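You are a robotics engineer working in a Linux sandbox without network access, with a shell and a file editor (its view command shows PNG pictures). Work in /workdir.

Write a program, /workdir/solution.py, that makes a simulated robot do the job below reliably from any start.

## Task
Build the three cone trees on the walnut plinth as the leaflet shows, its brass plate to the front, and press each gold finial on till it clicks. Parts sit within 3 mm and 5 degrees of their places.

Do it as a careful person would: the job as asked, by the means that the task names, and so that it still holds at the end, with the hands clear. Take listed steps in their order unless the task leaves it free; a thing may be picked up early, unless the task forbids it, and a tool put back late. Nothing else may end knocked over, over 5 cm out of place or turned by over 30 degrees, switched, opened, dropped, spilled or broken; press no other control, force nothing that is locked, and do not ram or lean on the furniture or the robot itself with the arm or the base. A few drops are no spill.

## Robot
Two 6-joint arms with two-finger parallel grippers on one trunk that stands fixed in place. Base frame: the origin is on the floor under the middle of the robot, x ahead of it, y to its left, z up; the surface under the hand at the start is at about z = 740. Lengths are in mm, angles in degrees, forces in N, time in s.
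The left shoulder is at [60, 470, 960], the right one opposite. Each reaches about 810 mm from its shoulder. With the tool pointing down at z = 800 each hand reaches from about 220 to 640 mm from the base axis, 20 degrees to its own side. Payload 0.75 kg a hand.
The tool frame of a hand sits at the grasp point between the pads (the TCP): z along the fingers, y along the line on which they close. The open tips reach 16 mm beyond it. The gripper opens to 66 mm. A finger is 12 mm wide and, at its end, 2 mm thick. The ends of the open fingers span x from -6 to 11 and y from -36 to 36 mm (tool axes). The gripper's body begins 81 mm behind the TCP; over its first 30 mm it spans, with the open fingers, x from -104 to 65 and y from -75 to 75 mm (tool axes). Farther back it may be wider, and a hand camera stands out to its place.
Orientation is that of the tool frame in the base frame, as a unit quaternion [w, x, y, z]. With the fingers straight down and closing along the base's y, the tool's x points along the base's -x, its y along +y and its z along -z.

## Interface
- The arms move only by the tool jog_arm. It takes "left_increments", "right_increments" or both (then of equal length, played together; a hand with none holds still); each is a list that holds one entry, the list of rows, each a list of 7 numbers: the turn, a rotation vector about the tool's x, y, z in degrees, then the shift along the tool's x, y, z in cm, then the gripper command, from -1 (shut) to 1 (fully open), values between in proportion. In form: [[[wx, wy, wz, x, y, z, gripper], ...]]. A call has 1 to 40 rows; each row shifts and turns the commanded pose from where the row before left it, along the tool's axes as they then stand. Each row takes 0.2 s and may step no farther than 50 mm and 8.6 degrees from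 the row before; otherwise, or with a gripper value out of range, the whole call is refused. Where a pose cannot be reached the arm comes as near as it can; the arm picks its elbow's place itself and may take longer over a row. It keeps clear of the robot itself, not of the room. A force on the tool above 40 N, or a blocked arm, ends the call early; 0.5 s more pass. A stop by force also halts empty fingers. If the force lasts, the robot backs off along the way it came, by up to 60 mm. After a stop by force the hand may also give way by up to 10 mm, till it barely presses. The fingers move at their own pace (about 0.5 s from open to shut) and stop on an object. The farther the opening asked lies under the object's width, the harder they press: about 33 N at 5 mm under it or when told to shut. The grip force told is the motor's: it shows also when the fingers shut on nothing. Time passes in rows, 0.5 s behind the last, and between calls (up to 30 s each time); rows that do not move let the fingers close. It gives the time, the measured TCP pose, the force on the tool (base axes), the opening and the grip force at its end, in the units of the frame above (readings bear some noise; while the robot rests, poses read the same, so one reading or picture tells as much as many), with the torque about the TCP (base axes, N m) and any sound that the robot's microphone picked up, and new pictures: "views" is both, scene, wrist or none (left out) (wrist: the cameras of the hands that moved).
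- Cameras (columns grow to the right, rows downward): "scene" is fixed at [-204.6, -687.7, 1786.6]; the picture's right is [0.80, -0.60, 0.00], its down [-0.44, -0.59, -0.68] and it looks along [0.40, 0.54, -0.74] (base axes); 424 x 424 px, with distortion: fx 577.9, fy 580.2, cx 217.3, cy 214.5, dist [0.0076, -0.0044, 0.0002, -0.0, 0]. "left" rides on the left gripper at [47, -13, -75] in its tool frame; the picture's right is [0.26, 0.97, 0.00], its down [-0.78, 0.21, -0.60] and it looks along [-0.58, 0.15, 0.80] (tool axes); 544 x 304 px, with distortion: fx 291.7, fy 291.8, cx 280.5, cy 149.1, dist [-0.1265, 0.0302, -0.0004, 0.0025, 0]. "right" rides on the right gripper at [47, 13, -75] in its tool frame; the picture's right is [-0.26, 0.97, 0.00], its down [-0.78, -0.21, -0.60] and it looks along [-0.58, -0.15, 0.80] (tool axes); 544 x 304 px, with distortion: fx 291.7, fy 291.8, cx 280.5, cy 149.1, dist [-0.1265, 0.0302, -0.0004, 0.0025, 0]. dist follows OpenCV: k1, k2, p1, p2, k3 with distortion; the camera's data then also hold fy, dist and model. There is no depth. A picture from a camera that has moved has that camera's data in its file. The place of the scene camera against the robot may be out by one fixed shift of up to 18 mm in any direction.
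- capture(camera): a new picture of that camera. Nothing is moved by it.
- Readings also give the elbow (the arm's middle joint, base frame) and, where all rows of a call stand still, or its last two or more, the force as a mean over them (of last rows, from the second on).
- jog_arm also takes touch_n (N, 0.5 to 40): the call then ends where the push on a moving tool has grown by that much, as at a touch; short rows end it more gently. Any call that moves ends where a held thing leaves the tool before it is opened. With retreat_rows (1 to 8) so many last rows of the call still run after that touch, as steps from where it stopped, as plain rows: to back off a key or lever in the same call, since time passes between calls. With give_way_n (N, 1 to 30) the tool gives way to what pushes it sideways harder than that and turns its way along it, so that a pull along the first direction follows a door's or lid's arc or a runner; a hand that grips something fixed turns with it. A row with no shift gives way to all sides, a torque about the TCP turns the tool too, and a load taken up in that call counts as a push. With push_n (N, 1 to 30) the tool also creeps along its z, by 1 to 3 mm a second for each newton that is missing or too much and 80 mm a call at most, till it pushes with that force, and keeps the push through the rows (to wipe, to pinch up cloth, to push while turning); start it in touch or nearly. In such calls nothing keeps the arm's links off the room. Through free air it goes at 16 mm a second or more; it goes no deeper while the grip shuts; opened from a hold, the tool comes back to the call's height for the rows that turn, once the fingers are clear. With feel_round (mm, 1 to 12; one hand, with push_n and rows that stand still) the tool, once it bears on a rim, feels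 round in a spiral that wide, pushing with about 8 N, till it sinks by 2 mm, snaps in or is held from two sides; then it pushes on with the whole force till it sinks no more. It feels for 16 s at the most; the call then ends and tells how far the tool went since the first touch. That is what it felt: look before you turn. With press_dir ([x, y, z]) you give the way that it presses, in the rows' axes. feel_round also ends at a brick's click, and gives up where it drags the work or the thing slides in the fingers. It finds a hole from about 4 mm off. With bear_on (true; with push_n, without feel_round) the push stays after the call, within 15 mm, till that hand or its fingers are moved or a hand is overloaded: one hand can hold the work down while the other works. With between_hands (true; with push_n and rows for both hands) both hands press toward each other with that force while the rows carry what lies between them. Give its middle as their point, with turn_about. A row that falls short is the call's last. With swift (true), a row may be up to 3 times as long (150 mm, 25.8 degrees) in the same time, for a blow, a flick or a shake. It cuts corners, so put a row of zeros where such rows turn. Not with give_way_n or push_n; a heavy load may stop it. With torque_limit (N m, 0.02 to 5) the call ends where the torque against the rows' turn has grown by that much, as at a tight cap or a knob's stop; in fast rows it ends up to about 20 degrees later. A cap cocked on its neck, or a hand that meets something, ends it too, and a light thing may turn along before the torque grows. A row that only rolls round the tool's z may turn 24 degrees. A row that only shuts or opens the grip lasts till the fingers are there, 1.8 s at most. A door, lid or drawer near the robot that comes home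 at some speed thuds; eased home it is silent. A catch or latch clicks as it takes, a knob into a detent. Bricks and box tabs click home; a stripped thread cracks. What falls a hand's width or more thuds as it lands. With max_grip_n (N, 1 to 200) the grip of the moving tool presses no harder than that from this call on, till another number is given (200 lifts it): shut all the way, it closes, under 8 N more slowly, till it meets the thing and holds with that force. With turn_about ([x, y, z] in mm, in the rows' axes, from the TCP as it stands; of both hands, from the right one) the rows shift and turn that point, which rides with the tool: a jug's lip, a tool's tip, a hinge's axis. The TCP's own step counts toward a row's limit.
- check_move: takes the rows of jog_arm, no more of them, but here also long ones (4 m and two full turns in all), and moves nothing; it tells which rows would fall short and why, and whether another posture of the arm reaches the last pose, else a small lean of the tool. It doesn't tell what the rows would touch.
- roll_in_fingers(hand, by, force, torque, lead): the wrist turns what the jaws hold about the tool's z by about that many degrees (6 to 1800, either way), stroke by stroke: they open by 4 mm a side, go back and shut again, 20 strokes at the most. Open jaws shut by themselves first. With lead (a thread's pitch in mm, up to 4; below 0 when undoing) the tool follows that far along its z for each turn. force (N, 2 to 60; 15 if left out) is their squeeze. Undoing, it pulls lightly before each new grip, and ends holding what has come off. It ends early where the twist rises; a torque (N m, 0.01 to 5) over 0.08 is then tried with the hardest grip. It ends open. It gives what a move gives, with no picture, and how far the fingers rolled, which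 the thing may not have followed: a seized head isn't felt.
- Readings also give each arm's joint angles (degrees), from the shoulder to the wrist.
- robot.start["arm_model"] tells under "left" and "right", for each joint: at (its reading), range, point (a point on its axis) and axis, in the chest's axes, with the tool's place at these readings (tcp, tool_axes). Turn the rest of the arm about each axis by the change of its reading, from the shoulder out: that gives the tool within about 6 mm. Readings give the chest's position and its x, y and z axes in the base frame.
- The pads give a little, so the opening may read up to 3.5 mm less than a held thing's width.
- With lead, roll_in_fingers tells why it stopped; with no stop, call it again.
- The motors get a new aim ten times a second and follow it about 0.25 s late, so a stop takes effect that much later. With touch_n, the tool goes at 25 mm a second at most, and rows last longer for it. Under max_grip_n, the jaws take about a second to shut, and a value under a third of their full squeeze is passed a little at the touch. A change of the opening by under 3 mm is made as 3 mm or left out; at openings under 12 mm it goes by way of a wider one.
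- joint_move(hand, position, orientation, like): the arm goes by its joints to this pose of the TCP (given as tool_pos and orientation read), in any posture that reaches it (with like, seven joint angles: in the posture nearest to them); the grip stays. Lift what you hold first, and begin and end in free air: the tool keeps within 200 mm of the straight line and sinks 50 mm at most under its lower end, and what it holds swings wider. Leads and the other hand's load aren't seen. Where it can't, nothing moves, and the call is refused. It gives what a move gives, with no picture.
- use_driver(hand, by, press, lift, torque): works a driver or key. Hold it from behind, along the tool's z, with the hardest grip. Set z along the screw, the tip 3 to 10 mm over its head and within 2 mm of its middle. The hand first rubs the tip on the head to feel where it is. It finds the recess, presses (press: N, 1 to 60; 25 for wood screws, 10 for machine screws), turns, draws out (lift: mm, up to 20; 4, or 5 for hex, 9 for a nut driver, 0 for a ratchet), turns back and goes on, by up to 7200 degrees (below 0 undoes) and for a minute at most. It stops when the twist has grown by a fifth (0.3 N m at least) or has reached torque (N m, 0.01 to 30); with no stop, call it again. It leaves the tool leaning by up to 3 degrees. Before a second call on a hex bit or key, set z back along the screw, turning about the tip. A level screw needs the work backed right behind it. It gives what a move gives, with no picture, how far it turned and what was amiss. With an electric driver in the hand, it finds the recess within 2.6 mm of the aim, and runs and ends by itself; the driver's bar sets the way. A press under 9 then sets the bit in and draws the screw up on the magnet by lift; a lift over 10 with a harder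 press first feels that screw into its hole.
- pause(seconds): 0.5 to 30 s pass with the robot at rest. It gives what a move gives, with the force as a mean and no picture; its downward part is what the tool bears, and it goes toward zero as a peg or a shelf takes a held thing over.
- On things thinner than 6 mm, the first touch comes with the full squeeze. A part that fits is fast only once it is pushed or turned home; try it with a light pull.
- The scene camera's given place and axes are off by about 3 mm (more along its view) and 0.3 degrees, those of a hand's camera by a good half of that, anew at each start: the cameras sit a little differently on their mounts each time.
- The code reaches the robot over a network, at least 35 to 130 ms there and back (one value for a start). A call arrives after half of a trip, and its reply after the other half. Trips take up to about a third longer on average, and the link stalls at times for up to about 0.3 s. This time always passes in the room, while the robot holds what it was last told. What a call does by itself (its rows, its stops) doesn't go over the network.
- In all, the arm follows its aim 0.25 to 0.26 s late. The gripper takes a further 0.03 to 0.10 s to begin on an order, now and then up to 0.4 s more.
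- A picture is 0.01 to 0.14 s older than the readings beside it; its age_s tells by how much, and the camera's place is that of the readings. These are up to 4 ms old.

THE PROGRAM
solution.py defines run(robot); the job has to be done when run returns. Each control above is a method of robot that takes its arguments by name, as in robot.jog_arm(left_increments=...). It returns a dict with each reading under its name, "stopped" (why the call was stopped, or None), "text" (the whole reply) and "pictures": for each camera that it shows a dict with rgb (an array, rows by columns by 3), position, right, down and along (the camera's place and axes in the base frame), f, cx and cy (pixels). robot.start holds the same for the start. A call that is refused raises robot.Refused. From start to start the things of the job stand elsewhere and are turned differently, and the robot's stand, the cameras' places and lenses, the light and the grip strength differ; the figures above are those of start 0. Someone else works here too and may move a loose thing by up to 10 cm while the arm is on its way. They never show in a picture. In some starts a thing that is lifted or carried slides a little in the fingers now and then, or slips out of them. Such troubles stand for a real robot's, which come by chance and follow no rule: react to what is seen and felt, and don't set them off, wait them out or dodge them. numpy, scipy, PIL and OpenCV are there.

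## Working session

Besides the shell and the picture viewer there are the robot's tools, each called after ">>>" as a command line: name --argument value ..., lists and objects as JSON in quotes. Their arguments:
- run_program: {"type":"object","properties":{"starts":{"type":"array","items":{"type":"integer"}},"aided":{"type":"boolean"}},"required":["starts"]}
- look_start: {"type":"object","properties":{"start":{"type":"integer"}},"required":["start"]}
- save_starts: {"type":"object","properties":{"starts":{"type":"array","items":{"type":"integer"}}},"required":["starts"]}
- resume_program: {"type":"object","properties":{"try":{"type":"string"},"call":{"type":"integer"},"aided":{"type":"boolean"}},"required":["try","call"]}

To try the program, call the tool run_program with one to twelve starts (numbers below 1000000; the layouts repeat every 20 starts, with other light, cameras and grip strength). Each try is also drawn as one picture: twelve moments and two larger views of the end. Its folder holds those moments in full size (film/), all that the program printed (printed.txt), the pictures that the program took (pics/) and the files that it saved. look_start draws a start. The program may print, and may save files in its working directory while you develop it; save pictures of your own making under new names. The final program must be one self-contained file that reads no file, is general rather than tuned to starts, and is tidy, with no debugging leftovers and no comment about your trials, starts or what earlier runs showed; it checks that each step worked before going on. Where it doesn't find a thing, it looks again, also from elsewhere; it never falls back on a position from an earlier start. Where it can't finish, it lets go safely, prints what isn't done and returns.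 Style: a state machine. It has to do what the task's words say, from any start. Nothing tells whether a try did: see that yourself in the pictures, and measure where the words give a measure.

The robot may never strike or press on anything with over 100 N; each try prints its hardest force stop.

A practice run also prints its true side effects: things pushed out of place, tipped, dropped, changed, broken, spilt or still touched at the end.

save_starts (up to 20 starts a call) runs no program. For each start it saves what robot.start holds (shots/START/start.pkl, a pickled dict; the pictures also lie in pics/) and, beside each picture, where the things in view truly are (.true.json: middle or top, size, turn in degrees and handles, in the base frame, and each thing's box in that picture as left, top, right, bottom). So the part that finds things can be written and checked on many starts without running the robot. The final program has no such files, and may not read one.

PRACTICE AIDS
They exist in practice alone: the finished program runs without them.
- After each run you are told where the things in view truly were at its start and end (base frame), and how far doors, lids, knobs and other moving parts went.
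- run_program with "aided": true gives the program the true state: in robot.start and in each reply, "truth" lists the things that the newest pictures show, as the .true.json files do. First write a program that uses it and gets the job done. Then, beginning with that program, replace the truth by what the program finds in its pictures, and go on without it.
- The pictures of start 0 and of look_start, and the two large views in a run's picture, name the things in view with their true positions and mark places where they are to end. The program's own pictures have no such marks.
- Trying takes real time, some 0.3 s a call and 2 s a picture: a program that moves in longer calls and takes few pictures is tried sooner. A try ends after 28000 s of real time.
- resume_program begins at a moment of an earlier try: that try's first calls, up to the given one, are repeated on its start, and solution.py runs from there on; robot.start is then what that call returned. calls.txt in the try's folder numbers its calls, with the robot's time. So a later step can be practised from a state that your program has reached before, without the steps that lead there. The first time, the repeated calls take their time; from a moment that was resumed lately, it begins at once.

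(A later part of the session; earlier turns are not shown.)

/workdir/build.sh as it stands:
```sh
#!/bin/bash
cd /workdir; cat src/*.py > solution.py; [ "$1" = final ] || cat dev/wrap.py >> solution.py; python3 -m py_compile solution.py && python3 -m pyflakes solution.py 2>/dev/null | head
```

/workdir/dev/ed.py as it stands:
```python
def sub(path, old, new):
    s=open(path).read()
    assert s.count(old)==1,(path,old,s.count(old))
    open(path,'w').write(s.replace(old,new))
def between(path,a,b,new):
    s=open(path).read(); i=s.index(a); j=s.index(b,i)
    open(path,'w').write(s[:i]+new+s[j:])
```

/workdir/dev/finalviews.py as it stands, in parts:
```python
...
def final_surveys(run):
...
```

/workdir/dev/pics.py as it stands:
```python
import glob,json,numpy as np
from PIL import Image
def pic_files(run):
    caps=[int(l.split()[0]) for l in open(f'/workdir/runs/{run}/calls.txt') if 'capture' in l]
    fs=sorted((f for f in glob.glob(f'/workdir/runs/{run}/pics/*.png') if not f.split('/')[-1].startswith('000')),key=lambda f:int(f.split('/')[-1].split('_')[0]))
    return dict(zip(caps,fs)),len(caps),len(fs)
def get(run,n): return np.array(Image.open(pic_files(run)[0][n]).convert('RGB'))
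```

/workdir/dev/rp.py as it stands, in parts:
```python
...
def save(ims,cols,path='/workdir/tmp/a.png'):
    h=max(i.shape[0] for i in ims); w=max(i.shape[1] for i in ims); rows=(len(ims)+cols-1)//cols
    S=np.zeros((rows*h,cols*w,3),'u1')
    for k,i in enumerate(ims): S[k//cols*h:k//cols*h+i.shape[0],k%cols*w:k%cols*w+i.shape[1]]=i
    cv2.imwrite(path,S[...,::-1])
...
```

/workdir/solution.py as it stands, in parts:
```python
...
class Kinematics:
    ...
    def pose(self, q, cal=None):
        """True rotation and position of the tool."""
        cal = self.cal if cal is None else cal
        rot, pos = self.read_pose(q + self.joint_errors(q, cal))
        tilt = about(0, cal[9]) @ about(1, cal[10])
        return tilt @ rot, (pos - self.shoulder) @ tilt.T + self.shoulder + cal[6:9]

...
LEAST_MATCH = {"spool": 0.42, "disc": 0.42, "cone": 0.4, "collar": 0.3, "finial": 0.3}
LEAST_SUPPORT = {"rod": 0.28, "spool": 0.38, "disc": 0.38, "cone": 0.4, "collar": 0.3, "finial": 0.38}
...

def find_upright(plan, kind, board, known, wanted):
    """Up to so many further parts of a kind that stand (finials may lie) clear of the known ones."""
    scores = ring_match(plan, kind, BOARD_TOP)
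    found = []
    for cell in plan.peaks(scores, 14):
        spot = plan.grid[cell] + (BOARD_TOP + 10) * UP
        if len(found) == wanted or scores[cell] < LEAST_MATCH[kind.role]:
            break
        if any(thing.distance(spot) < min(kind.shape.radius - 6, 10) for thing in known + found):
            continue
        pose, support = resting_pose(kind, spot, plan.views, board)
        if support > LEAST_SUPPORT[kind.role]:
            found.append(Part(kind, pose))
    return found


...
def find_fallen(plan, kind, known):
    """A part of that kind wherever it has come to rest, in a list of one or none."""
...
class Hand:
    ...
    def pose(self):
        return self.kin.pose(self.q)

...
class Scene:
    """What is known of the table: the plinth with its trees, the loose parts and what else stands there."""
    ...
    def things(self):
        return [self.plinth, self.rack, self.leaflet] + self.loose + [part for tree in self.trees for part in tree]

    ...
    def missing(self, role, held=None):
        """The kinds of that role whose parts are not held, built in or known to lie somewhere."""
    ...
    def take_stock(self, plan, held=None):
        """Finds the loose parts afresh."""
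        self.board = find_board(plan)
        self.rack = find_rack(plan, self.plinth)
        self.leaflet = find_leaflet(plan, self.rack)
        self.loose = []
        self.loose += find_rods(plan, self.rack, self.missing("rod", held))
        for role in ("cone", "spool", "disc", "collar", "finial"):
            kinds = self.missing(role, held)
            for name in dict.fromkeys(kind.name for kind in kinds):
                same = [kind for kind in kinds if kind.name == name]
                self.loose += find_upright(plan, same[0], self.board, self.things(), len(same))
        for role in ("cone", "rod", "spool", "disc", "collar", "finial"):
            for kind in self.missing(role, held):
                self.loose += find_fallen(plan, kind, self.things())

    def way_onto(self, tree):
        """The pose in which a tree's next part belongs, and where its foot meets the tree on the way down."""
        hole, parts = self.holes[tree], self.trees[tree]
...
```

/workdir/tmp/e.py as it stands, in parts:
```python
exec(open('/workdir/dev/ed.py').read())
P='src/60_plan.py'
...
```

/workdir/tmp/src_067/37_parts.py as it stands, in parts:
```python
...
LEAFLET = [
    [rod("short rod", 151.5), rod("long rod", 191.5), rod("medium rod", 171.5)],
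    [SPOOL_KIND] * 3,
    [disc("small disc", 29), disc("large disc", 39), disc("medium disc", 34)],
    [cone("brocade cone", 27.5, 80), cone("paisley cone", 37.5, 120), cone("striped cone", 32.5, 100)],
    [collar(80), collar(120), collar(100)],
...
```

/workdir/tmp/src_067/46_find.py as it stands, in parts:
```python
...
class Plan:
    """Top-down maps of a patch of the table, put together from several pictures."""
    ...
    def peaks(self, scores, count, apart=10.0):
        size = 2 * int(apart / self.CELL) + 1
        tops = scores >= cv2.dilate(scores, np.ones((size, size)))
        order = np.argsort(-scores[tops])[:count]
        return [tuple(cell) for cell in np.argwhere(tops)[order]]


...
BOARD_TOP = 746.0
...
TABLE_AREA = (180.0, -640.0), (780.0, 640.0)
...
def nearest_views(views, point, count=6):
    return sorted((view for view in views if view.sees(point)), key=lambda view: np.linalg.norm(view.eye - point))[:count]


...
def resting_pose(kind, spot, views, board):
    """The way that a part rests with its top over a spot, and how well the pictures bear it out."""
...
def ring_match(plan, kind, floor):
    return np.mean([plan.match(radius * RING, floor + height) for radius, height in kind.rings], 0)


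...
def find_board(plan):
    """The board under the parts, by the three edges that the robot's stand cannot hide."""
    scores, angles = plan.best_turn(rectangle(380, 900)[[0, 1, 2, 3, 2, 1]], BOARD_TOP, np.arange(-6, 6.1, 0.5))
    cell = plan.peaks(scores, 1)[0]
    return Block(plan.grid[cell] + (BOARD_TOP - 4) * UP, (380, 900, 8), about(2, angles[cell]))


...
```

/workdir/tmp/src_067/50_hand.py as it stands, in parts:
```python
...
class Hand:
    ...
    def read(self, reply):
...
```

View /workdir/runs/067_start992012/film.png

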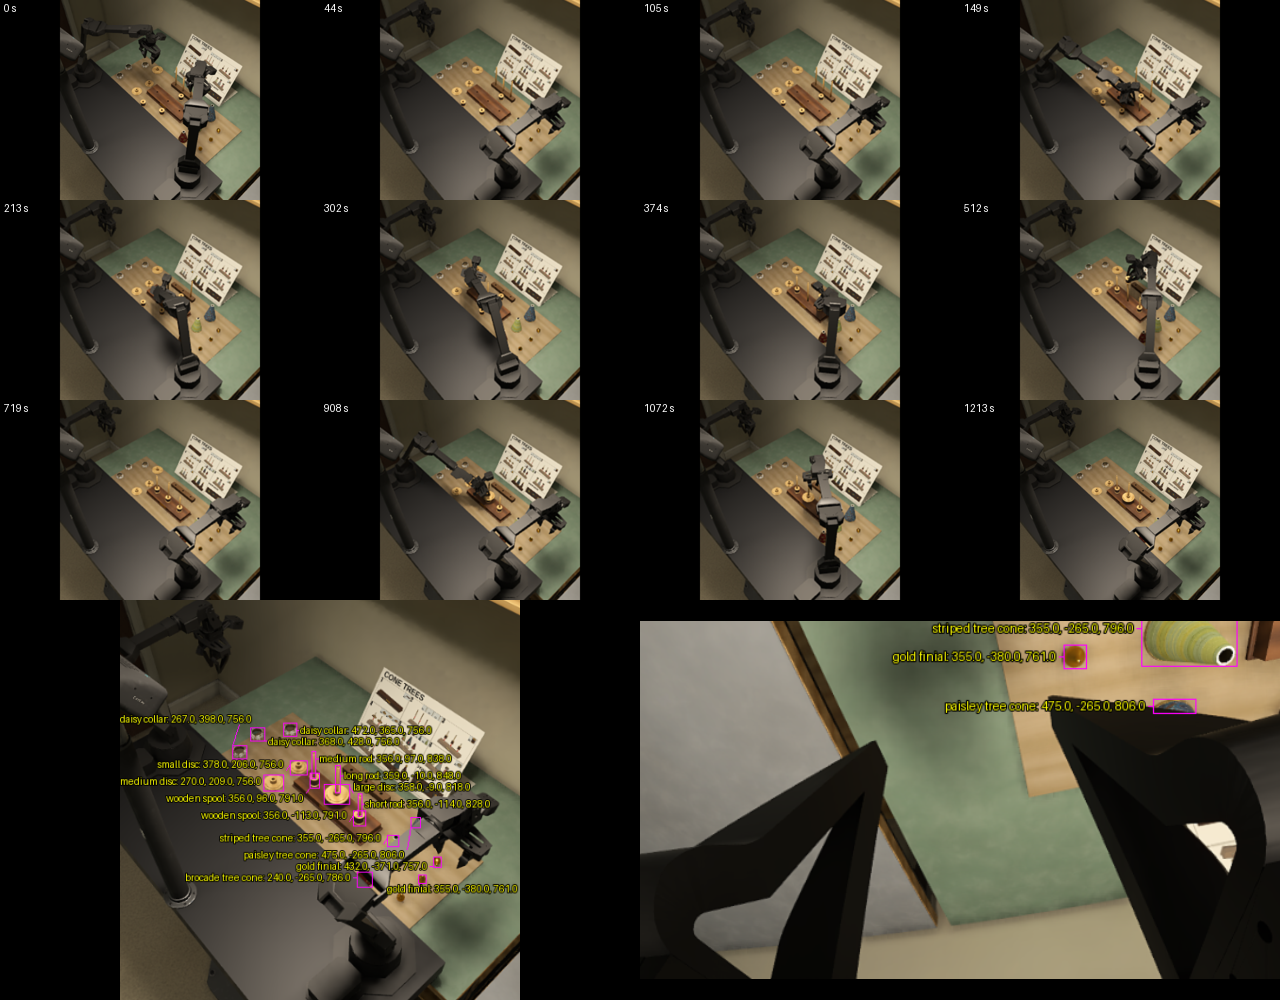

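```bash
cd /workdir && cat dev/finalviews.py | head -40; cat > tmp/d.py <<'E'
import sys; sys.path.insert(0,'/workdir/dev')
exec(open('/workdir/dev/finalviews.py').read())
run='067_start992012'
surveys,mk,holes=final_surveys(run)
m,_,_=pic_files(run); ks=sorted(m)
T={'small disc':(378,206),'medium disc':(270,209),'large disc':(508,269)}
for name,sel in (('first',ks[:22]),('last',ks[-22:])):
    V=[mk(k) for k in sel]; plan=Plan(V,*TABLE_AREA); board=find_board(plan)
    for kind in LEAFLET[2]:
        s=ring_match(plan,kind,BOARD_TOP); P=plan.peaks(s,14)
        spot=np.array([*T[kind.name],756.])
        p,sup=resting_pose(kind,spot,V,board)
        print(name,kind.name,[(tuple(plan.grid[c][:2].astype(int).tolist()),round(float(s[c]),2),round(float(resting_pose(kind,plan.grid[c],V,board)[1]),2)) for c in P[:5]],'true',p.foot.round(1),round(sup,2))
vs=nearest_views(V,np.array([320,207,756.]),4)
Image.fromarray(np.vstack([np.hstack([v.rgb for v in vs[:2]]),np.hstack([v.rgb for v in vs[2:]])])).save('tmp/a.png')
E
timeout 100 python3 tmp/d.py; grep -n "def fit_pose" -A45 src/40_fit*
```

```text
exec(open('/workdir/dev/rp.py').read())
from pics import *
def pic(run,m,k):
    d=json.load(open(m[k][:-4]+'.json')); d['rgb']=np.array(Image.open(m[k]).convert('RGB')); return d
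def final_surveys(run):
    m,_,_=pic_files(run); ks=sorted(m); side=lambda k:'left' if 'left' in m[k].split('/')[-1] else 'right'
    K={h:Kinematics(1 if h=='right' else -1) for h in MOUNTS}
    for h in K: K[h].mount=MOUNTS[h]; K[h].cal=CAL_START.copy()
    first=[i for i in range(len(ks)-21) if all(side(x)=='left' for x in ks[i:i+11]) and all(side(x)=='right' for x in ks[i+11:i+22]) and ks[i+21]-ks[i]<60]
    mk=lambda k,o=66:HandView(pic(run,m,k),K[side(k)],o)
    V=[mk(k) for k in ks[:22]]; holes=Calibration(V).solve()
    return [ks[i:i+22] for i in first],mk,holes
first small disc [((374, 208), 0.55, 0.36), ((266, 210), 0.42, 0.19), ((504, 270), 0.35, 0.15), ((432, -364), 0.32, 0.1), ((262, 404), 0.27, 0.21)] true [374.  207.3 746.3] 0.36
first large disc [((504, 270), 0.51, 0.33), ((266, 210), 0.41, 0.17), ((374, 208), 0.35, 0.16), ((432, -364), 0.32, 0.08), ((474, -264), 0.24, 0.32)] true [504.1 270.7 746.2] 0.33
first medium disc [((266, 210), 0.56, 0.33), ((374, 208), 0.41, 0.18), ((504, 270), 0.34, 0.14), ((432, -364), 0.32, 0.09), ((270, -36), 0.23, 0.11)] true [266.2 210.  746.2] 0.37
last small disc [((374, 208), 0.42, 0.28), ((266, 210), 0.32, 0.14), ((430, -366), 0.29, 0.1), ((266, 402), 0.26, 0.17), ((262, -384), 0.26, 0.11)] true [374.  207.4 746. ] 0.28
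last large disc [((266, 210), 0.31, 0.17), ((430, -366), 0.29, 0.08), ((374, 208), 0.27, 0.12), ((262, -384), 0.25, 0.09), ((488, -78), 0.24, 0.11)] true [503.3 267.8 746. ] 0.03
last medium disc [((266, 210), 0.44, 0.28), ((374, 208), 0.31, 0.15), ((430, -366), 0.29, 0.09), ((262, -384), 0.26, 0.09), ((488, -78), 0.26, 0.14)] true [266.5 209.7 746.3] 0.28
87:def fit_pose(shape, guess, views, spread, pivot=0.0):
88-    """Lays a shape on the pictures' edges. Gives its pose and the share of its edges found.
89-
90-    spread is how far the guess may be off: three shifts, and three turns about the point at
91-    the pivot's height. Edges may all show a little outside or inside the shape."""
92-    spread = np.array(spread, float) + 1e-3
93-    traces = traces_of(shape, guess, views, pivot, spread)
94-    count = sum(len(trace.jacobian) for trace in traces)
95-    if count < 20:
96-        return guess, 0.0
97-    noise = np.random.default_rng(0).normal(size=(1200, 6)) * spread
98-    best = np.zeros((1, 6))
99-    for width in (1.2, 0.4, 0.15, 0.06):
100-        steps = np.vstack([best, np.resize(best, noise.shape) + width * noise])
101-        scores = sum(trace.scores(steps) for trace in traces) / count - 0.006 * ((steps / spread) ** 2).sum(1)
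102-        best = steps[np.argsort(-scores)[:12]]
103-    total, firmness = best[0], np.append(spread, 0.15) ** -2
104-    for sigmas in ((2.0, 1.4, 1.0), (1.0, 0.8, 0.8)):
105-        traces = traces_of(shape, guess.stepped(total, pivot), views, pivot, np.zeros(6))
106-        if not traces:
107-            return guess, 0.0
108-        jacobian, step = np.vstack([np.hstack([trace.jacobian, trace.swelling]) for trace in traces]), np.zeros(7)
109-        for sigma in sigmas:
110-            offsets, weights = np.hstack([trace.pulls(step, sigma) for trace in traces])
111-            weighed = jacobian.T * weights
112-            step = np.linalg.solve(weighed @ jacobian + np.diag(firmness), weighed @ offsets - firmness * [*total, 0])
113-        total = total + step[:6]
114-    return guess.stepped(total, pivot), float(weights.mean())
115-
116-
117-def best_fit(shape, guesses, views, spread, pivot):
118-    return max((fit_pose(shape, guess, views, spread, pivot) for guess in guesses), key=lambda fit: fit[1])
```

View /workdir/tmp/a.png

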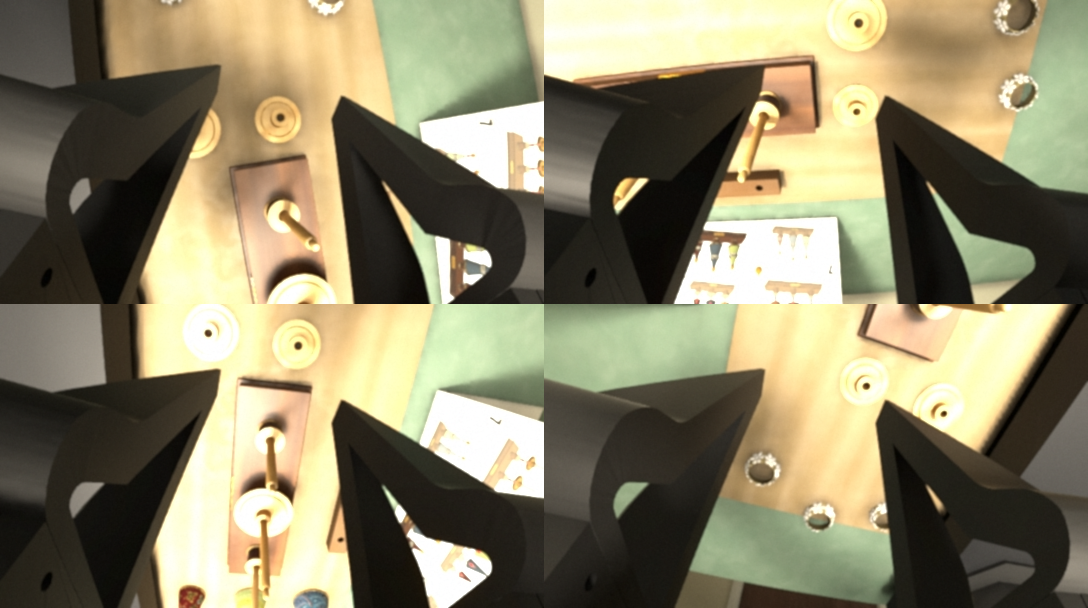

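```bash
cd /workdir && python3 - <<'E'
exec(open('dev/ed.py').read())
import glob
F=glob.glob('src/46_*')[0]; S=glob.glob('src/55_*')[0]
sub(F,'def find_upright(plan, kind, board, known, wanted):','def find_upright(plan, kind, board, known, wanted, strictness=1.0):')
sub(F,'scores[cell] < LEAST_MATCH[kind.role]:','scores[cell] < strictness * LEAST_MATCH[kind.role]:')
sub(F,'        if support > LEAST_SUPPORT[kind.role]:','        if support > strictness * LEAST_SUPPORT[kind.role]:')
sub(S,'''                self.loose += find_fallen(plan, kind, self.things())
''','''                self.loose += find_fallen(plan, kind, self.things())
        for kind in self.missing("disc", held):  # In glaring light they hardly stand out from the board.
            self.loose += find_upright(plan, kind, self.board, self.things(), 1, strictness=0.6)
''')
E
./build.sh final && cp solution.py tmp/solution_068.py && diff tmp/solution_067.py solution.py
cat > tmp/d.py <<'E'
import sys; sys.path.insert(0,'/workdir/dev')
exec(open('/workdir/dev/finalviews.py').read())
run='067_start992012'
surveys,mk,holes=final_surveys(run)
m,_,_=pic_files(run); ks=sorted(m)
for sel in (ks[:22],ks[-22:]):
    s=Scene(holes,Plan([mk(k) for k in sel],*TABLE_AREA))
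    print(len(s.loose),[(p.kind.name,p.pose.foot.round().tolist()) for p in s.loose if p.kind.role=='disc'])
E
timeout 50 python3 tmp/d.py; ls -l --time-style=full-iso runs/067_*/printed.txt | awk '{print $7,$9}' | cut -c1-8 | tr '\n' ' '
```

```text
977c977
< def find_upright(plan, kind, board, known, wanted):
---
> def find_upright(plan, kind, board, known, wanted, strictness=1.0):
983c983
<         if len(found) == wanted or scores[cell] < LEAST_MATCH[kind.role]:
---
>         if len(found) == wanted or scores[cell] < strictness * LEAST_MATCH[kind.role]:
988c988
<         if support > LEAST_SUPPORT[kind.role]:
---
>         if support > strictness * LEAST_SUPPORT[kind.role]:
1382a1383,1384
>         for kind in self.missing("disc", held):  # In glaring light they hardly stand out from the board.
>             self.loose += find_upright(plan, kind, self.board, self.things(), 1, strictness=0.6)
15:26:56 15:29:41 15:15:22 15:06:40 15:29:22 15:18:16 15:03:22 15:28:13 15:14:46 15:03:01 15:03:24 15:03:11 
```

```bash
cd /workdir && sed -i 's/for sel in (ks\[:22\],ks\[-22:\]):/for sel in (ks[:22],):/' tmp/d.py && time timeout 40 python3 -u tmp/d.py
```

```text
18 [('small disc', [374.0, 207.0, 746.0]), ('large disc', [504.0, 271.0, 746.0]), ('medium disc', [266.0, 210.0, 746.0])]
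real	0m23.858s
user	0m36.654s
sys	0m0.583s
```

>>> run_program --starts '[992012,992100,992101,992102,992103,992104,992105,992106,992107,992114,992117]'

```text
start 992012: the program ran to its end; ended at 979 s after 690 calls; force stops 0; side effects: none; picture: runs/068_start992012/film.png
truly, at the start (base frame, mm): medium rod middle [490.0, -80.0, 832.0], turned -90.0 degrees; wooden spool middle [230.0, 90.0, 763.0], turned -90.0 degrees; medium disc middle [270.0, 209.0, 756.0], turned 106.0 degrees; striped tree cone middle [355.0, -265.0, 796.0], turned -90.0 degrees; daisy collar middle [472.0, 365.0, 756.0], turned -176.0 degrees; long rod middle [490.0, 60.0, 842.0], turned -90.0 degrees; wooden spool middle [446.0, -37.0, 763.0], turned 155.0 degrees; large disc middle [508.0, 269.0, 756.0], turned -21.0 degrees; paisley tree cone middle [475.0, -265.0, 806.0], turned -20.0 degrees; daisy collar middle [368.0, 428.0, 756.0], turned -28.0 degrees; short rod middle [490.0, -10.0, 822.0], turned -90.0 degrees; wooden spool middle [274.0, -41.0, 763.0], turned 87.0 degrees; small disc middle [378.0, 206.0, 756.0], turned -101.0 degrees; brocade tree cone middle [240.0, -265.0, 786.0], turned 50.0 degrees; daisy collar middle [267.0, 398.0, 756.0], turned -171.0 degrees; gold finial middle [432.0, -371.0, 757.0], turned -52.0 degrees
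truly, at the end (base frame, mm): medium rod middle [355.0, 95.0, 838.0], turned -146.0 degrees; wooden spool middle [355.0, 95.0, 791.0], turned 173.0 degrees; medium disc middle [269.0, 208.0, 756.0], turned 105.0 degrees; striped tree cone middle [353.0, -266.0, 796.0], turned -90.0 degrees; daisy collar middle [472.0, 364.0, 756.0], turned -176.0 degrees; long rod middle [355.0, -10.0, 848.0], turned -124.0 degrees; large disc middle [355.0, -10.0, 818.0], turned -91.0 degrees; paisley tree cone middle [473.0, -266.0, 806.0], turned -20.0 degrees; daisy collar middle [368.0, 427.0, 756.0], turned -28.0 degrees; short rod middle [356.0, -116.0, 828.0], turned -124.0 degrees; wooden spool middle [355.0, -115.0, 791.0], turned -162.0 degrees; small disc middle [356.0, -115.0, 818.0], turned -8.0 degrees; brocade tree cone middle [238.0, -266.0, 786.0], turned 50.0 degrees; daisy collar middle [267.0, 397.0, 756.0], turned -172.0 degrees; gold finial middle [430.0, -371.0, 757.0], turned -52.0 degrees; gold finial middle [353.0, -381.0, 761.0], turned -90.0 degrees
trouble: the large disc was not seen where it had been
trouble: the small disc was not seen where it had been
trouble: the small disc is not on its tree
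trouble: no free way for the right hand
trouble: no free way for the right hand
trouble: no free way for the right hand
trouble: no free way for the right hand
trouble: no free way for the right hand
trouble: no free way for the right hand
trouble: no free way for the right hand
trouble: no free way for the right hand
trouble: no free way for the right hand
trouble: no free way for the right hand
trouble: no free way for the right hand
trouble: no free way for the right hand
trouble: no free way for the right hand
trouble: no free way for the right hand
trouble: no free way for the right hand
trouble: no free way for the right hand
trouble: no free way for the right hand
trouble: no free way for the right hand
not done: the right tree lacks small disc, brocade cone, collar, finial
not done: the middle tree lacks paisley cone, collar, finial
not done: the left tree lacks medium disc, striped cone, collar, finial

start 992100: the program ran to its end; ended at 1520 s after 1071 calls; force stops 0; side effects: none; picture: runs/068_start992100/film.png
truly, at the start (base frame, mm): medium rod middle [490.0, -80.0, 832.0], turned -90.0 degrees; wooden spool middle [259.0, 13.0, 763.0], turned -101.0 degrees; medium disc middle [240.0, 235.0, 756.0], turned -90.0 degrees; striped tree cone middle [347.0, -242.0, 796.0], turned -167.0 degrees; daisy collar middle [484.0, 386.0, 756.0], turned -136.0 degrees; long rod middle [490.0, 60.0, 842.0], turned -90.0 degrees; wooden spool middle [538.0, 3.0, 763.0], turned 129.0 degrees; large disc middle [481.0, 213.0, 756.0], turned -5.0 degrees; paisley tree cone middle [474.0, -256.0, 806.0], turned -156.0 degrees; daisy collar middle [271.0, 354.0, 756.0], turned -15.0 degrees; short rod middle [490.0, -10.0, 822.0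], turned -90.0 degrees; wooden spool middle [246.0, -101.0, 763.0], turned 162.0 degrees; small disc middle [392.0, 371.0, 756.0], turned 144.0 degrees; brocade tree cone middle [240.0, -265.0, 786.0], turned 50.0 degrees; daisy collar middle [288.0, 438.0, 756.0], turned -47.0 degrees; gold finial middle [436.0, -368.0, 757.0], turned 123.0 degrees
truly, at the end (base frame, mm): wooden spool middle [354.0, -11.0, 791.0], turned 64.0 degrees; medium disc middle [354.0, 93.0, 818.0], turned -28.0 degrees; striped tree cone middle [354.0, 93.0, 861.0], turned -65.0 degrees; daisy collar middle [354.0, -12.0, 883.0], turned 98.0 degrees; wooden spool middle [355.0, 93.0, 791.0], turned 141.0 degrees; large disc middle [355.0, -12.0, 818.0], turned -77.0 degrees; paisley tree cone middle [354.0, -12.0, 871.0], turned -108.0 degrees; daisy collar middle [354.0, 93.0, 863.0], turned -103.0 degrees; wooden spool middle [356.0, -116.0, 791.0], turned -101.0 degrees; small disc middle [356.0, -116.0, 818.0], turned 39.0 degrees; brocade tree cone middle [354.0, -116.0, 851.0], turned 98.0 degrees; daisy collar middle [354.0, -116.0, 843.0], turned 158.0 degrees; gold finial middle [354.0, 93.0, 928.0], turned 85.0 degrees; gold finial middle [355.0, -116.0, 908.0], turned 5.0 degrees; gold finial middle [354.0, -12.0, 948.0], turned 54.0 degrees
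trouble: the fingers missed the spool
trouble: the spool has slid in the fingers
trouble: no room to put the spool in its place
trouble: no room to put the spool in its place

start 992101: the program ran to its end; ended at 1310 s after 989 calls; force stops 0; side effects: none; picture: runs/068_start992101/film.png
truly, at the start (base frame, mm): medium rod middle [540.0, -180.0, 832.0], turned -90.0 degrees; wooden spool middle [300.0, 63.0, 763.0], turned 36.0 degrees; medium disc middle [290.0, 135.0, 756.0], turned -90.0 degrees; striped tree cone middle [396.0, -339.0, 796.0], turned 51.0 degrees; daisy collar middle [522.0, 321.0, 756.0], turned -114.0 degrees; long rod middle [540.0, -40.0, 842.0], turned -90.0 degrees; wooden spool middle [497.0, -162.0, 763.0], turned 142.0 degrees; large disc middle [547.0, 199.0, 756.0], turned 17.0 degrees; paisley tree cone middle [525.0, -365.0, 806.0], turned -20.0 degrees; daisy collar middle [351.0, 335.0, 756.0], turned 63.0 degrees; short rod middle [540.0, -110.0, 822.0], turned -90.0 degrees; wooden spool middle [314.0, -187.0, 763.0], turned 26.0 degrees; small disc middle [410.0, 175.0, 756.0], turned 44.0 degrees; brocade tree cone middle [290.0, -365.0, 786.0], turned 50.0 degrees; daisy collar middle [540.0, 107.0, 756.0], turned -8.0 degrees; gold finial middle [483.0, -479.0, 757.0], turned 51.0 degrees
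truly, at the end (base frame, mm): medium disc middle [404.0, -4.0, 818.0], turned -115.0 degrees; striped tree cone middle [403.0, -3.0, 861.0], turned 111.0 degrees; daisy collar middle [403.0, -3.0, 863.0], turned -120.0 degrees; wooden spool middle [405.0, -214.0, 791.0], turned 111.0 degrees; large disc middle [404.0, -109.0, 818.0], turned 99.0 degrees; paisley tree cone middle [403.0, -109.0, 871.0], turned 16.0 degrees; daisy collar middle [404.0, -214.0, 843.0], turned 45.0 degrees; wooden spool middle [405.0, -109.0, 791.0], turned 46.0 degrees; small disc middle [405.0, -214.0, 818.0], turned -28.0 degrees; brocade tree cone middle [404.0, -214.0, 851.0], turned 80.0 degrees; daisy collar middle [403.0, -109.0, 883.0], turned -3.0 degrees; gold finial middle [404.0, -109.0, 948.0], turned 40.0 degrees; gold finial middle [404.0, -4.0, 928.0], turned 91.0 degrees; gold finial middle [405.0, -214.0, 908.0], turned -16.0 degrees
trouble: the long rod has slid in the fingers

start 992102: the program ran to its end; ended at 1367 s after 1006 calls; force stops 0; side effects: none; picture: runs/068_start992102/film.png
truly, at the start (base frame, mm): medium rod middle [540.0, -130.0, 832.0], turned -90.0 degrees; wooden spool middle [295.0, 52.0, 763.0], turned 178.0 degrees; medium disc middle [290.0, 185.0, 756.0], turned -90.0 degrees; striped tree cone middle [405.0, -315.0, 796.0], turned -90.0 degrees; daisy collar middle [511.0, 363.0, 756.0], turned -4.0 degrees; long rod middle [540.0, 10.0, 842.0], turned -90.0 degrees; wooden spool middle [302.0, -169.0, 763.0], turned -150.0 degrees; large disc middle [538.0, 167.0, 756.0], turned -123.0 degrees; paisley tree cone middle [525.0, -315.0, 806.0], turned -20.0 degrees; daisy collar middle [417.0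, 343.0, 756.0], turned 151.0 degrees; short rod middle [540.0, -60.0, 822.0], turned -90.0 degrees; wooden spool middle [312.0, -35.0, 763.0], turned 20.0 degrees; small disc middle [571.0, 276.0, 756.0], turned -112.0 degrees; brocade tree cone middle [290.0, -315.0, 786.0], turned 50.0 degrees; daisy collar middle [330.0, 322.0, 756.0], turned 78.0 degrees; gold finial middle [476.0, -415.0, 757.0], turned 108.0 degrees
truly, at the end (base frame, mm): wooden spool middle [405.0, -165.0, 791.0], turned -170.0 degrees; medium disc middle [404.0, 45.0, 818.0], turned -161.0 degrees; striped tree cone middle [404.0, 44.0, 861.0], turned -131.0 degrees; daisy collar middle [405.0, -60.0, 883.0], turned -125.0 degrees; wooden spool middle [405.0, -60.0, 791.0], turned -59.0 degrees; large disc middle [405.0, -60.0, 818.0], turned -144.0 degrees; paisley tree cone middle [405.0, -60.0, 871.0], turned -2.0 degrees; daisy collar middle [404.0, 44.0, 863.0], turned 98.0 degrees; wooden spool middle [404.0, 45.0, 791.0], turned 30.0 degrees; small disc middle [405.0, -165.0, 818.0], turned -158.0 degrees; brocade tree cone middle [405.0, -165.0, 851.0], turned 14.0 degrees; daisy collar middle [405.0, -165.0, 843.0], turned 2.0 degrees; gold finial middle [405.0, -60.0, 948.0], turned -126.0 degrees; gold finial middle [405.0, -165.0, 908.0], turned -107.0 degrees; gold finial middle [404.0, 45.0, 928.0], turned 163.0 degrees
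trouble: the fingers missed the spool

start 992103: the program ran to its end; ended at 1419 s after 1096 calls; force stops 0; side effects: none; picture: runs/068_start992103/film.png
truly, at the start (base frame, mm): medium rod middle [590.0, -80.0, 832.0], turned -90.0 degrees; wooden spool middle [598.0, 172.0, 763.0], turned 2.0 degrees; medium disc middle [340.0, 235.0, 756.0], turned -90.0 degrees; striped tree cone middle [455.0, -265.0, 796.0], turned -90.0 degrees; daisy collar middle [555.0, 360.0, 756.0], turned -90.0 degrees; long rod middle [590.0, 60.0, 842.0], turned -90.0 degrees; wooden spool middle [373.0, 168.0, 763.0], turned 89.0 degrees; large disc middle [606.0, 250.0, 756.0], turned 75.0 degrees; paisley tree cone middle [578.0, -285.0, 806.0], turned 120.0 degrees; daisy collar middle [466.0, 390.0, 756.0], turned -45.0 degrees; short rod middle [590.0, -10.0, 822.0], turned -90.0 degrees; wooden spool middle [504.0, 193.0, 763.0], turned 157.0 degrees; small disc middle [473.0, 267.0, 756.0], turned -73.0 degrees; brocade tree cone middle [364.0, -281.0, 786.0], turned -2.0 degrees; daisy collar middle [369.0, 333.0, 756.0], turned -2.0 degrees; gold finial middle [545.0, -380.0, 761.0], turned -90.0 degrees
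truly, at the end (base frame, mm): wooden spool middle [456.0, 96.0, 791.0], turned -3.0 degrees; medium disc middle [457.0, 96.0, 818.0], turned -156.0 degrees; striped tree cone middle [457.0, 98.0, 861.0], turned 54.0 degrees; daisy collar middle [455.0, -9.0, 883.0], turned 179.0 degrees; wooden spool middle [455.0, -114.0, 791.0], turned 29.0 degrees; large disc middle [456.0, -9.0, 818.0], turned 39.0 degrees; paisley tree cone middle [455.0, -9.0, 871.0], turned 173.0 degrees; daisy collar middle [457.0, 98.0, 863.0], turned -119.0 degrees; wooden spool middle [455.0, -9.0, 791.0], turned -70.0 degrees; small disc middle [454.0, -114.0, 818.0], turned -156.0 degrees; brocade tree cone middle [455.0, -114.0, 851.0], turned 53.0 degrees; daisy collar middle [455.0, -114.0, 843.0], turned -115.0 degrees; gold finial middle [456.0, -9.0, 948.0], turned -21.0 degrees; gold finial middle [456.0, 97.0, 928.0], turned 143.0 degrees; gold finial middle [455.0, -114.0, 908.0], turned -6.0 degrees
trouble: the large disc was not seen where it had been
trouble: the small disc did not go on

start 992104: the program ran to its end; ended at 1194 s after 890 calls; force stops 0; side effects: none; picture: runs/068_start992104/film.png
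truly, at the start (base frame, mm): medium rod middle [540.0, -30.0, 832.0], turned -90.0 degrees; wooden spool middle [298.0, 120.0, 763.0], turned -2.0 degrees; medium disc middle [290.0, 285.0, 756.0], turned -90.0 degrees; striped tree cone middle [405.0, -215.0, 796.0], turned -90.0 degrees; daisy collar middle [513.0, 451.0, 756.0], turned 31.0 degrees; long rod middle [540.0, 110.0, 842.0], turned -90.0 degrees; wooden spool middle [280.0, 70.0, 763.0], turned -90.0 degrees; large disc middle [567.0, 291.0, 756.0], turned 47.0 degrees; paisley tree cone middle [543.0, -242.0, 806.0], turned 84.0 degrees; daisy collar middle [422.0, 427.0, 756.0], turned 89.0 degrees; short rod middle [540.0, 40.0, 822.0], turned -90.0 degrees; wooden spool middle [301.0, -122.0, 763.0], turned -45.0 degrees; small disc middle [406.0, 326.0, 756.0], turned -5.0 degrees; brocade tree cone middle [290.0, -215.0, 786.0], turned 50.0 degrees; daisy collar middle [305.0, 410.0, 756.0], turned -90.0 degrees; gold finial middle [495.0, -330.0, 761.0], turned -90.0 degrees
truly, at the end (base frame, mm): medium disc middle [404.0, 145.0, 818.0], turned -43.0 degrees; striped tree cone middle [404.0, 144.0, 861.0], turned 150.0 degrees; daisy collar middle [403.0, 40.0, 883.0], turned 24.0 degrees; large disc middle [403.0, 39.0, 818.0], turned 119.0 degrees; paisley tree cone middle [403.0, 40.0, 871.0], turned 91.0 degrees; daisy collar middle [404.0, 144.0, 863.0], turned 166.0 degrees; wooden spool middle [404.0, 145.0, 791.0], turned -69.0 degrees; small disc middle [403.0, -66.0, 818.0], turned 15.0 degrees; brocade tree cone middle [401.0, -66.0, 851.0], turned 14.0 degrees; daisy collar middle [401.0, -66.0, 843.0], turned -45.0 degrees; gold finial middle [404.0, 40.0, 948.0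], turned -94.0 degrees; gold finial middle [404.0, 145.0, 928.0], turned 140.0 degrees; gold finial middle [402.0, -66.0, 908.0], turned -112.0 degrees

start 992105: the program ran to its end; ended at 1230 s after 901 calls; force stops 0; side effects: none; picture: runs/068_start992105/film.png
truly, at the start (base frame, mm): medium rod middle [490.0, -30.0, 832.0], turned -90.0 degrees; wooden spool middle [462.0, -107.0, 763.0], turned -128.0 degrees; medium disc middle [240.0, 285.0, 756.0], turned -90.0 degrees; striped tree cone middle [355.0, -215.0, 796.0], turned -90.0 degrees; daisy collar middle [523.0, 427.0, 756.0], turned -9.0 degrees; long rod middle [490.0, 110.0, 842.0], turned -90.0 degrees; wooden spool middle [468.0, 190.0, 763.0], turned -71.0 degrees; large disc middle [480.0, 309.0, 756.0], turned 28.0 degrees; paisley tree cone middle [485.0, -243.0, 806.0], turned -136.0 degrees; daisy collar middle [372.0, 473.0, 756.0], turned -124.0 degrees; short rod middle [490.0, 40.0, 822.0], turned -90.0 degrees; small disc middle [371.0, 324.0, 756.0], turned -120.0 degrees; brocade tree cone middle [268.0, -223.0, 786.0], turned -124.0 degrees; daisy collar middle [265.0, 412.0, 756.0], turned -102.0 degrees; gold finial middle [445.0, -330.0, 761.0], turned -90.0 degrees; gold finial middle [337.0, -336.0, 757.0], turned 6.0 degrees
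truly, at the end (base frame, mm): wooden spool middle [356.0, -65.0, 791.0], turned -109.0 degrees; medium disc middle [356.0, 145.0, 818.0], turned 36.0 degrees; striped tree cone middle [357.0, 145.0, 861.0], turned -156.0 degrees; daisy collar middle [357.0, 145.0, 863.0], turned -93.0 degrees; large disc middle [355.0, 41.0, 818.0], turned -61.0 degrees; paisley tree cone middle [357.0, 41.0, 871.0], turned -136.0 degrees; daisy collar middle [357.0, 41.0, 883.0], turned 66.0 degrees; wooden spool middle [355.0, 145.0, 791.0], turned 142.0 degrees; small disc middle [356.0, -65.0, 818.0], turned 143.0 degrees; brocade tree cone middle [356.0, -65.0, 851.0], turned -166.0 degrees; daisy collar middle [356.0, -65.0, 843.0], turned 108.0 degrees; gold finial middle [356.0, 41.0, 948.0], turned -93.0 degrees; gold finial middle [356.0, 146.0, 928.0], turned 157.0 degrees; gold finial middle [356.0, -65.0, 908.0], turned -153.0 degrees

start 992106: the program ran to its end; ended at 1552 s after 1088 calls; force stops 1, the hardest at 40 N; side effects: none; picture: runs/068_start992106/film.png
truly, at the start (base frame, mm): medium rod middle [540.0, -80.0, 832.0], turned -90.0 degrees; wooden spool middle [280.0, 90.0, 763.0], turned -90.0 degrees; medium disc middle [290.0, 235.0, 756.0], turned -90.0 degrees; striped tree cone middle [405.0, -265.0, 796.0], turned -90.0 degrees; daisy collar middle [473.0, 381.0, 756.0], turned 92.0 degrees; long rod middle [540.0, 60.0, 842.0], turned -90.0 degrees; wooden spool middle [523.0, -137.0, 763.0], turned -9.0 degrees; large disc middle [555.0, 226.0, 756.0], turned -167.0 degrees; paisley tree cone middle [525.0, -265.0, 806.0], turned -20.0 degrees; daisy collar middle [393.0, 419.0, 756.0], turned 45.0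 degrees; short rod middle [540.0, -10.0, 822.0], turned -90.0 degrees; wooden spool middle [505.0, -56.0, 763.0], turned 89.0 degrees; small disc middle [443.0, 215.0, 756.0], turned -99.0 degrees; brocade tree cone middle [290.0, -265.0, 786.0], turned 50.0 degrees; daisy collar middle [305.0, 360.0, 756.0], turned -90.0 degrees; gold finial middle [495.0, -380.0, 761.0], turned -90.0 degrees
truly, at the end (base frame, mm): wooden spool middle [405.0, -117.0, 791.0], turned -80.0 degrees; medium disc middle [402.0, 93.0, 818.0], turned -145.0 degrees; striped tree cone middle [403.0, 94.0, 861.0], turned -137.0 degrees; daisy collar middle [404.0, -11.0, 883.0], turned 1.0 degrees; wooden spool middle [402.0, 94.0, 791.0], turned -43.0 degrees; large disc middle [404.0, -11.0, 818.0], turned 161.0 degrees; paisley tree cone middle [404.0, -11.0, 871.0], turned -19.0 degrees; daisy collar middle [403.0, 94.0, 863.0], turned -35.0 degrees; wooden spool middle [404.0, -11.0, 791.0], turned 150.0 degrees; brocade tree cone middle [405.0, -116.0, 851.0], turned 9.0 degrees; daisy collar middle [405.0, -116.0, 843.0], turned 160.0 degrees; gold finial middle [403.0, -11.0, 948.0], turned -62.0 degrees; gold finial middle [402.0, 94.0, 928.0], turned 149.0 degrees; gold finial middle [405.0, -116.0, 908.0], turned -126.0 degrees
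trouble: the left arm stopped early: stopped in row 1 (left hand): the force on the tool passed its limit at 40 N (the readings are from after the stop); the commanded pose is now the measured one

start 992107: the program ran to its end; ended at 1160 s after 899 calls; force stops 0; side effects: none; picture: runs/068_start992107/film.png
truly, at the start (base frame, mm): medium rod middle [490.0, 20.0, 832.0], turned -90.0 degrees; wooden spool middle [557.0, 168.0, 760.0], turned -27.0 degrees; medium disc middle [270.0, 322.0, 756.0], turned 79.0 degrees; striped tree cone middle [355.0, -165.0, 796.0], turned -90.0 degrees; daisy collar middle [378.0, 545.0, 755.0], turned -165.0 degrees; long rod middle [490.0, 160.0, 842.0], turned -90.0 degrees; wooden spool middle [554.0, 96.0, 761.0], turned -54.0 degrees; large disc middle [502.0, 327.0, 756.0], turned -106.0 degrees; paisley tree cone middle [475.0, -165.0, 806.0], turned -20.0 degrees; daisy collar middle [494.0, 434.0, 756.0], turned 91.0 degrees; short rod middle [490.0, 90.0, 822.0], turned -90.0 degrees; wooden spool middle [437.0, 59.0, 763.0], turned 1.0 degrees; small disc middle [377.0, 365.0, 756.0], turned -161.0 degrees; brocade tree cone middle [265.0, -161.0, 786.0], turned 126.0 degrees; daisy collar middle [255.0, 460.0, 756.0], turned -90.0 degrees; gold finial middle [432.0, -292.0, 757.0], turned 51.0 degrees
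truly, at the end (base frame, mm): wooden spool middle [356.0, 194.0, 791.0], turned 14.0 degrees; medium disc middle [356.0, 193.0, 818.0], turned 8.0 degrees; striped tree cone middle [357.0, 194.0, 861.0], turned -43.0 degrees; daisy collar middle [356.0, 88.0, 883.0], turned 66.0 degrees; paisley tree cone middle [356.0, 88.0, 871.0], turned 34.0 degrees; daisy collar middle [357.0, 194.0, 863.0], turned 93.0 degrees; gold finial middle [357.0, 194.0, 928.0], turned 161.0 degrees; gold finial middle [356.0, 89.0, 948.0], turned 57.0 degrees

start 992114: the program ran to its end; ended at 1404 s after 1050 calls; force stops 0; side effects: none; picture: runs/068_start992114/film.png
truly, at the start (base frame, mm): medium rod middle [490.0, -80.0, 832.0], turned -90.0 degrees; medium disc middle [240.0, 235.0, 756.0], turned -90.0 degrees; striped tree cone middle [355.0, -265.0, 796.0], turned -90.0 degrees; daisy collar middle [499.0, 374.0, 756.0], turned 83.0 degrees; long rod middle [490.0, 60.0, 842.0], turned -90.0 degrees; wooden spool middle [440.0, -43.0, 763.0], turned 93.0 degrees; large disc middle [521.0, 257.0, 756.0], turned -129.0 degrees; paisley tree cone middle [463.0, -256.0, 806.0], turned 1.0 degrees; daisy collar middle [362.0, 423.0, 756.0], turned 155.0 degrees; short rod middle [490.0, -10.0, 822.0], turned -90.0 degrees; wooden spool middle [260.0, 161.0, 763.0], turned -28.0 degrees; small disc middle [359.0, 219.0, 756.0], turned 95.0 degrees; brocade tree cone middle [240.0, -265.0, 786.0], turned 50.0 degrees; daisy collar middle [267.0, 401.0, 756.0], turned 120.0 degrees; gold finial middle [445.0, -380.0, 761.0], turned -90.0 degrees; gold finial middle [355.0, -380.0, 761.0], turned -90.0 degrees
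truly, at the end (base frame, mm): wooden spool middle [356.0, -10.0, 791.0], turned 126.0 degrees; striped tree cone middle [356.0, 94.0, 861.0], turned -144.0 degrees; daisy collar middle [356.0, -10.0, 883.0], turned -25.0 degrees; wooden spool middle [356.0, -115.0, 791.0], turned 166.0 degrees; large disc middle [356.0, -10.0, 818.0], turned 157.0 degrees; paisley tree cone middle [356.0, -10.0, 871.0], turned 7.0 degrees; small disc middle [356.0, -115.0, 818.0], turned 37.0 degrees; brocade tree cone middle [355.0, -114.0, 851.0], turned 3.0 degrees; daisy collar middle [355.0, -114.0, 843.0], turned -30.0 degrees; gold finial middle [356.0, -10.0, 948.0], turned -83.0 degrees; gold finial middle [356.0, -115.0, 908.0], turned -128.0 degrees; gold finial middle [356.0, 94.0, 928.0], turned -157.0 degrees

start 992117: the program ran to its end; ended at 1368 s after 847 calls; force stops 0; side effects: none; picture: runs/068_start992117/film.png
truly, at the start (base frame, mm): medium rod middle [490.0, -80.0, 832.0], turned -90.0 degrees; wooden spool middle [258.0, 80.0, 763.0], turned -2.0 degrees; medium disc middle [266.0, 207.0, 756.0], turned 93.0 degrees; striped tree cone middle [353.0, -285.0, 796.0], turned 127.0 degrees; daisy collar middle [305.0, 310.0, 756.0], turned -127.0 degrees; long rod middle [490.0, 60.0, 842.0], turned -90.0 degrees; wooden spool middle [460.0, 103.0, 763.0], turned -153.0 degrees; large disc middle [472.0, 214.0, 756.0], turned -34.0 degrees; paisley tree cone middle [480.0, -291.0, 806.0], turned -121.0 degrees; daisy collar middle [277.0, 431.0, 756.0], turned -77.0 degrees; short rod middle [490.0, -10.0, 822.0], turned -90.0 degrees; small disc middle [459.0, 445.0, 755.0], turned 124.0 degrees; brocade tree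 cone middle [240.0, -265.0, 786.0], turned 50.0 degrees; daisy collar middle [366.0, 222.0, 756.0], turned 7.0 degrees; gold finial middle [445.0, -380.0, 761.0], turned -90.0 degrees; gold finial middle [338.0, -375.0, 757.0], turned 6.0 degrees
truly, at the end (base frame, mm): medium rod middle [385.0, 100.0, 838.0], turned -82.0 degrees; wooden spool middle [385.0, 100.0, 791.0], turned -74.0 degrees; medium disc middle [266.0, 207.0, 756.0], turned 93.0 degrees; striped tree cone middle [353.0, -285.0, 796.0], turned 127.0 degrees; daisy collar middle [305.0, 310.0, 756.0], turned -127.0 degrees; long rod middle [379.0, -4.0, 848.0], turned -104.0 degrees; wooden spool middle [351.0, -10.0, 791.0], turned -71.0 degrees; large disc middle [472.0, 214.0, 756.0], turned -34.0 degrees; daisy collar middle [277.0, 431.0, 756.0], turned -77.0 degrees; short rod middle [374.0, -110.0, 828.0], turned -65.0 degrees; wooden spool middle [374.0, -110.0, 791.0], turned -125.0 degrees; small disc middle [459.0, 445.0, 755.0], turned 124.0 degrees; brocade tree cone middle [240.0, -265.0, 786.0], turned 50.0 degrees; daisy collar middle [366.0, 222.0, 756.0], turned 7.0 degrees; gold finial middle [339.0, -375.0, 757.0], turned 6.0 degrees; gold finial middle [283.0, -376.0, 757.0], turned 95.0 degrees
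trouble: the spool is not on its tree
trouble: no spool can be reached
trouble: no spool can be reached
trouble: no spool can be reached
trouble: no spool can be reached
trouble: no spool can be reached
trouble: no spool can be reached
trouble: no spool can be reached
trouble: no spool can be reached
trouble: no spool can be reached
not done: the right tree lacks small disc, brocade cone, collar, finial
not done: the middle tree lacks spool, large disc, paisley cone, collar, finial
not done: the left tree lacks medium disc, striped cone, collar, finial
```

```bash
cd /workdir && cmp solution.py tmp/solution_068.py && echo same; timeout 45 python3 -u dev/endcheck.py tmp/x.png 068_start992107 068_start992114
```

```text
same
068_start992107 plinth moved [ 1.2 -1.1] yaw 0.1 -> -0.3
  tree 0 cone [-0.9  0.3] s0.47 collar [-1.1  0.2] s0.84 collar dz 0.9 | finial [-0.7  0.1  0.2] tilt 0.4 s0.66
  tree 1 cone [-0.1 -0. ] s0.48 collar [-0.2  0. ] s0.72 collar dz 0.8 | finial [-0.5 -0.1  0.5] tilt 1.9 s0.66
  tree 2 cone [ 0.1 -0.2] s0.40 collar [ 0.1 -0.2] s0.66 collar dz 1.1 | finial [-0.4  0.2  0.8] tilt 1.2 s0.68
068_start992114 plinth moved [ 1.4 -0.3] yaw 0.1 -> 0.0
  tree 0 cone [-0.5  1.1] s0.40 collar [-0.8  0.9] s0.81 collar dz 1.8 | finial [-0.5  0.   0.5] tilt 0.2 s0.51
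  tree 1 cone [-0.2 -0.5] s0.46 collar [-0.3 -0.4] s0.76 collar dz 0.9 | finial [-0.   0.3  0.5] tilt 0.7 s0.61
  tree 2 cone [-0.6 -1.6] s0.34 collar [-0.4 -1.4] s0.67 collar dz 0.6 | finial [-0.5 -0.2  0.7] tilt 2.1 s0.51
```

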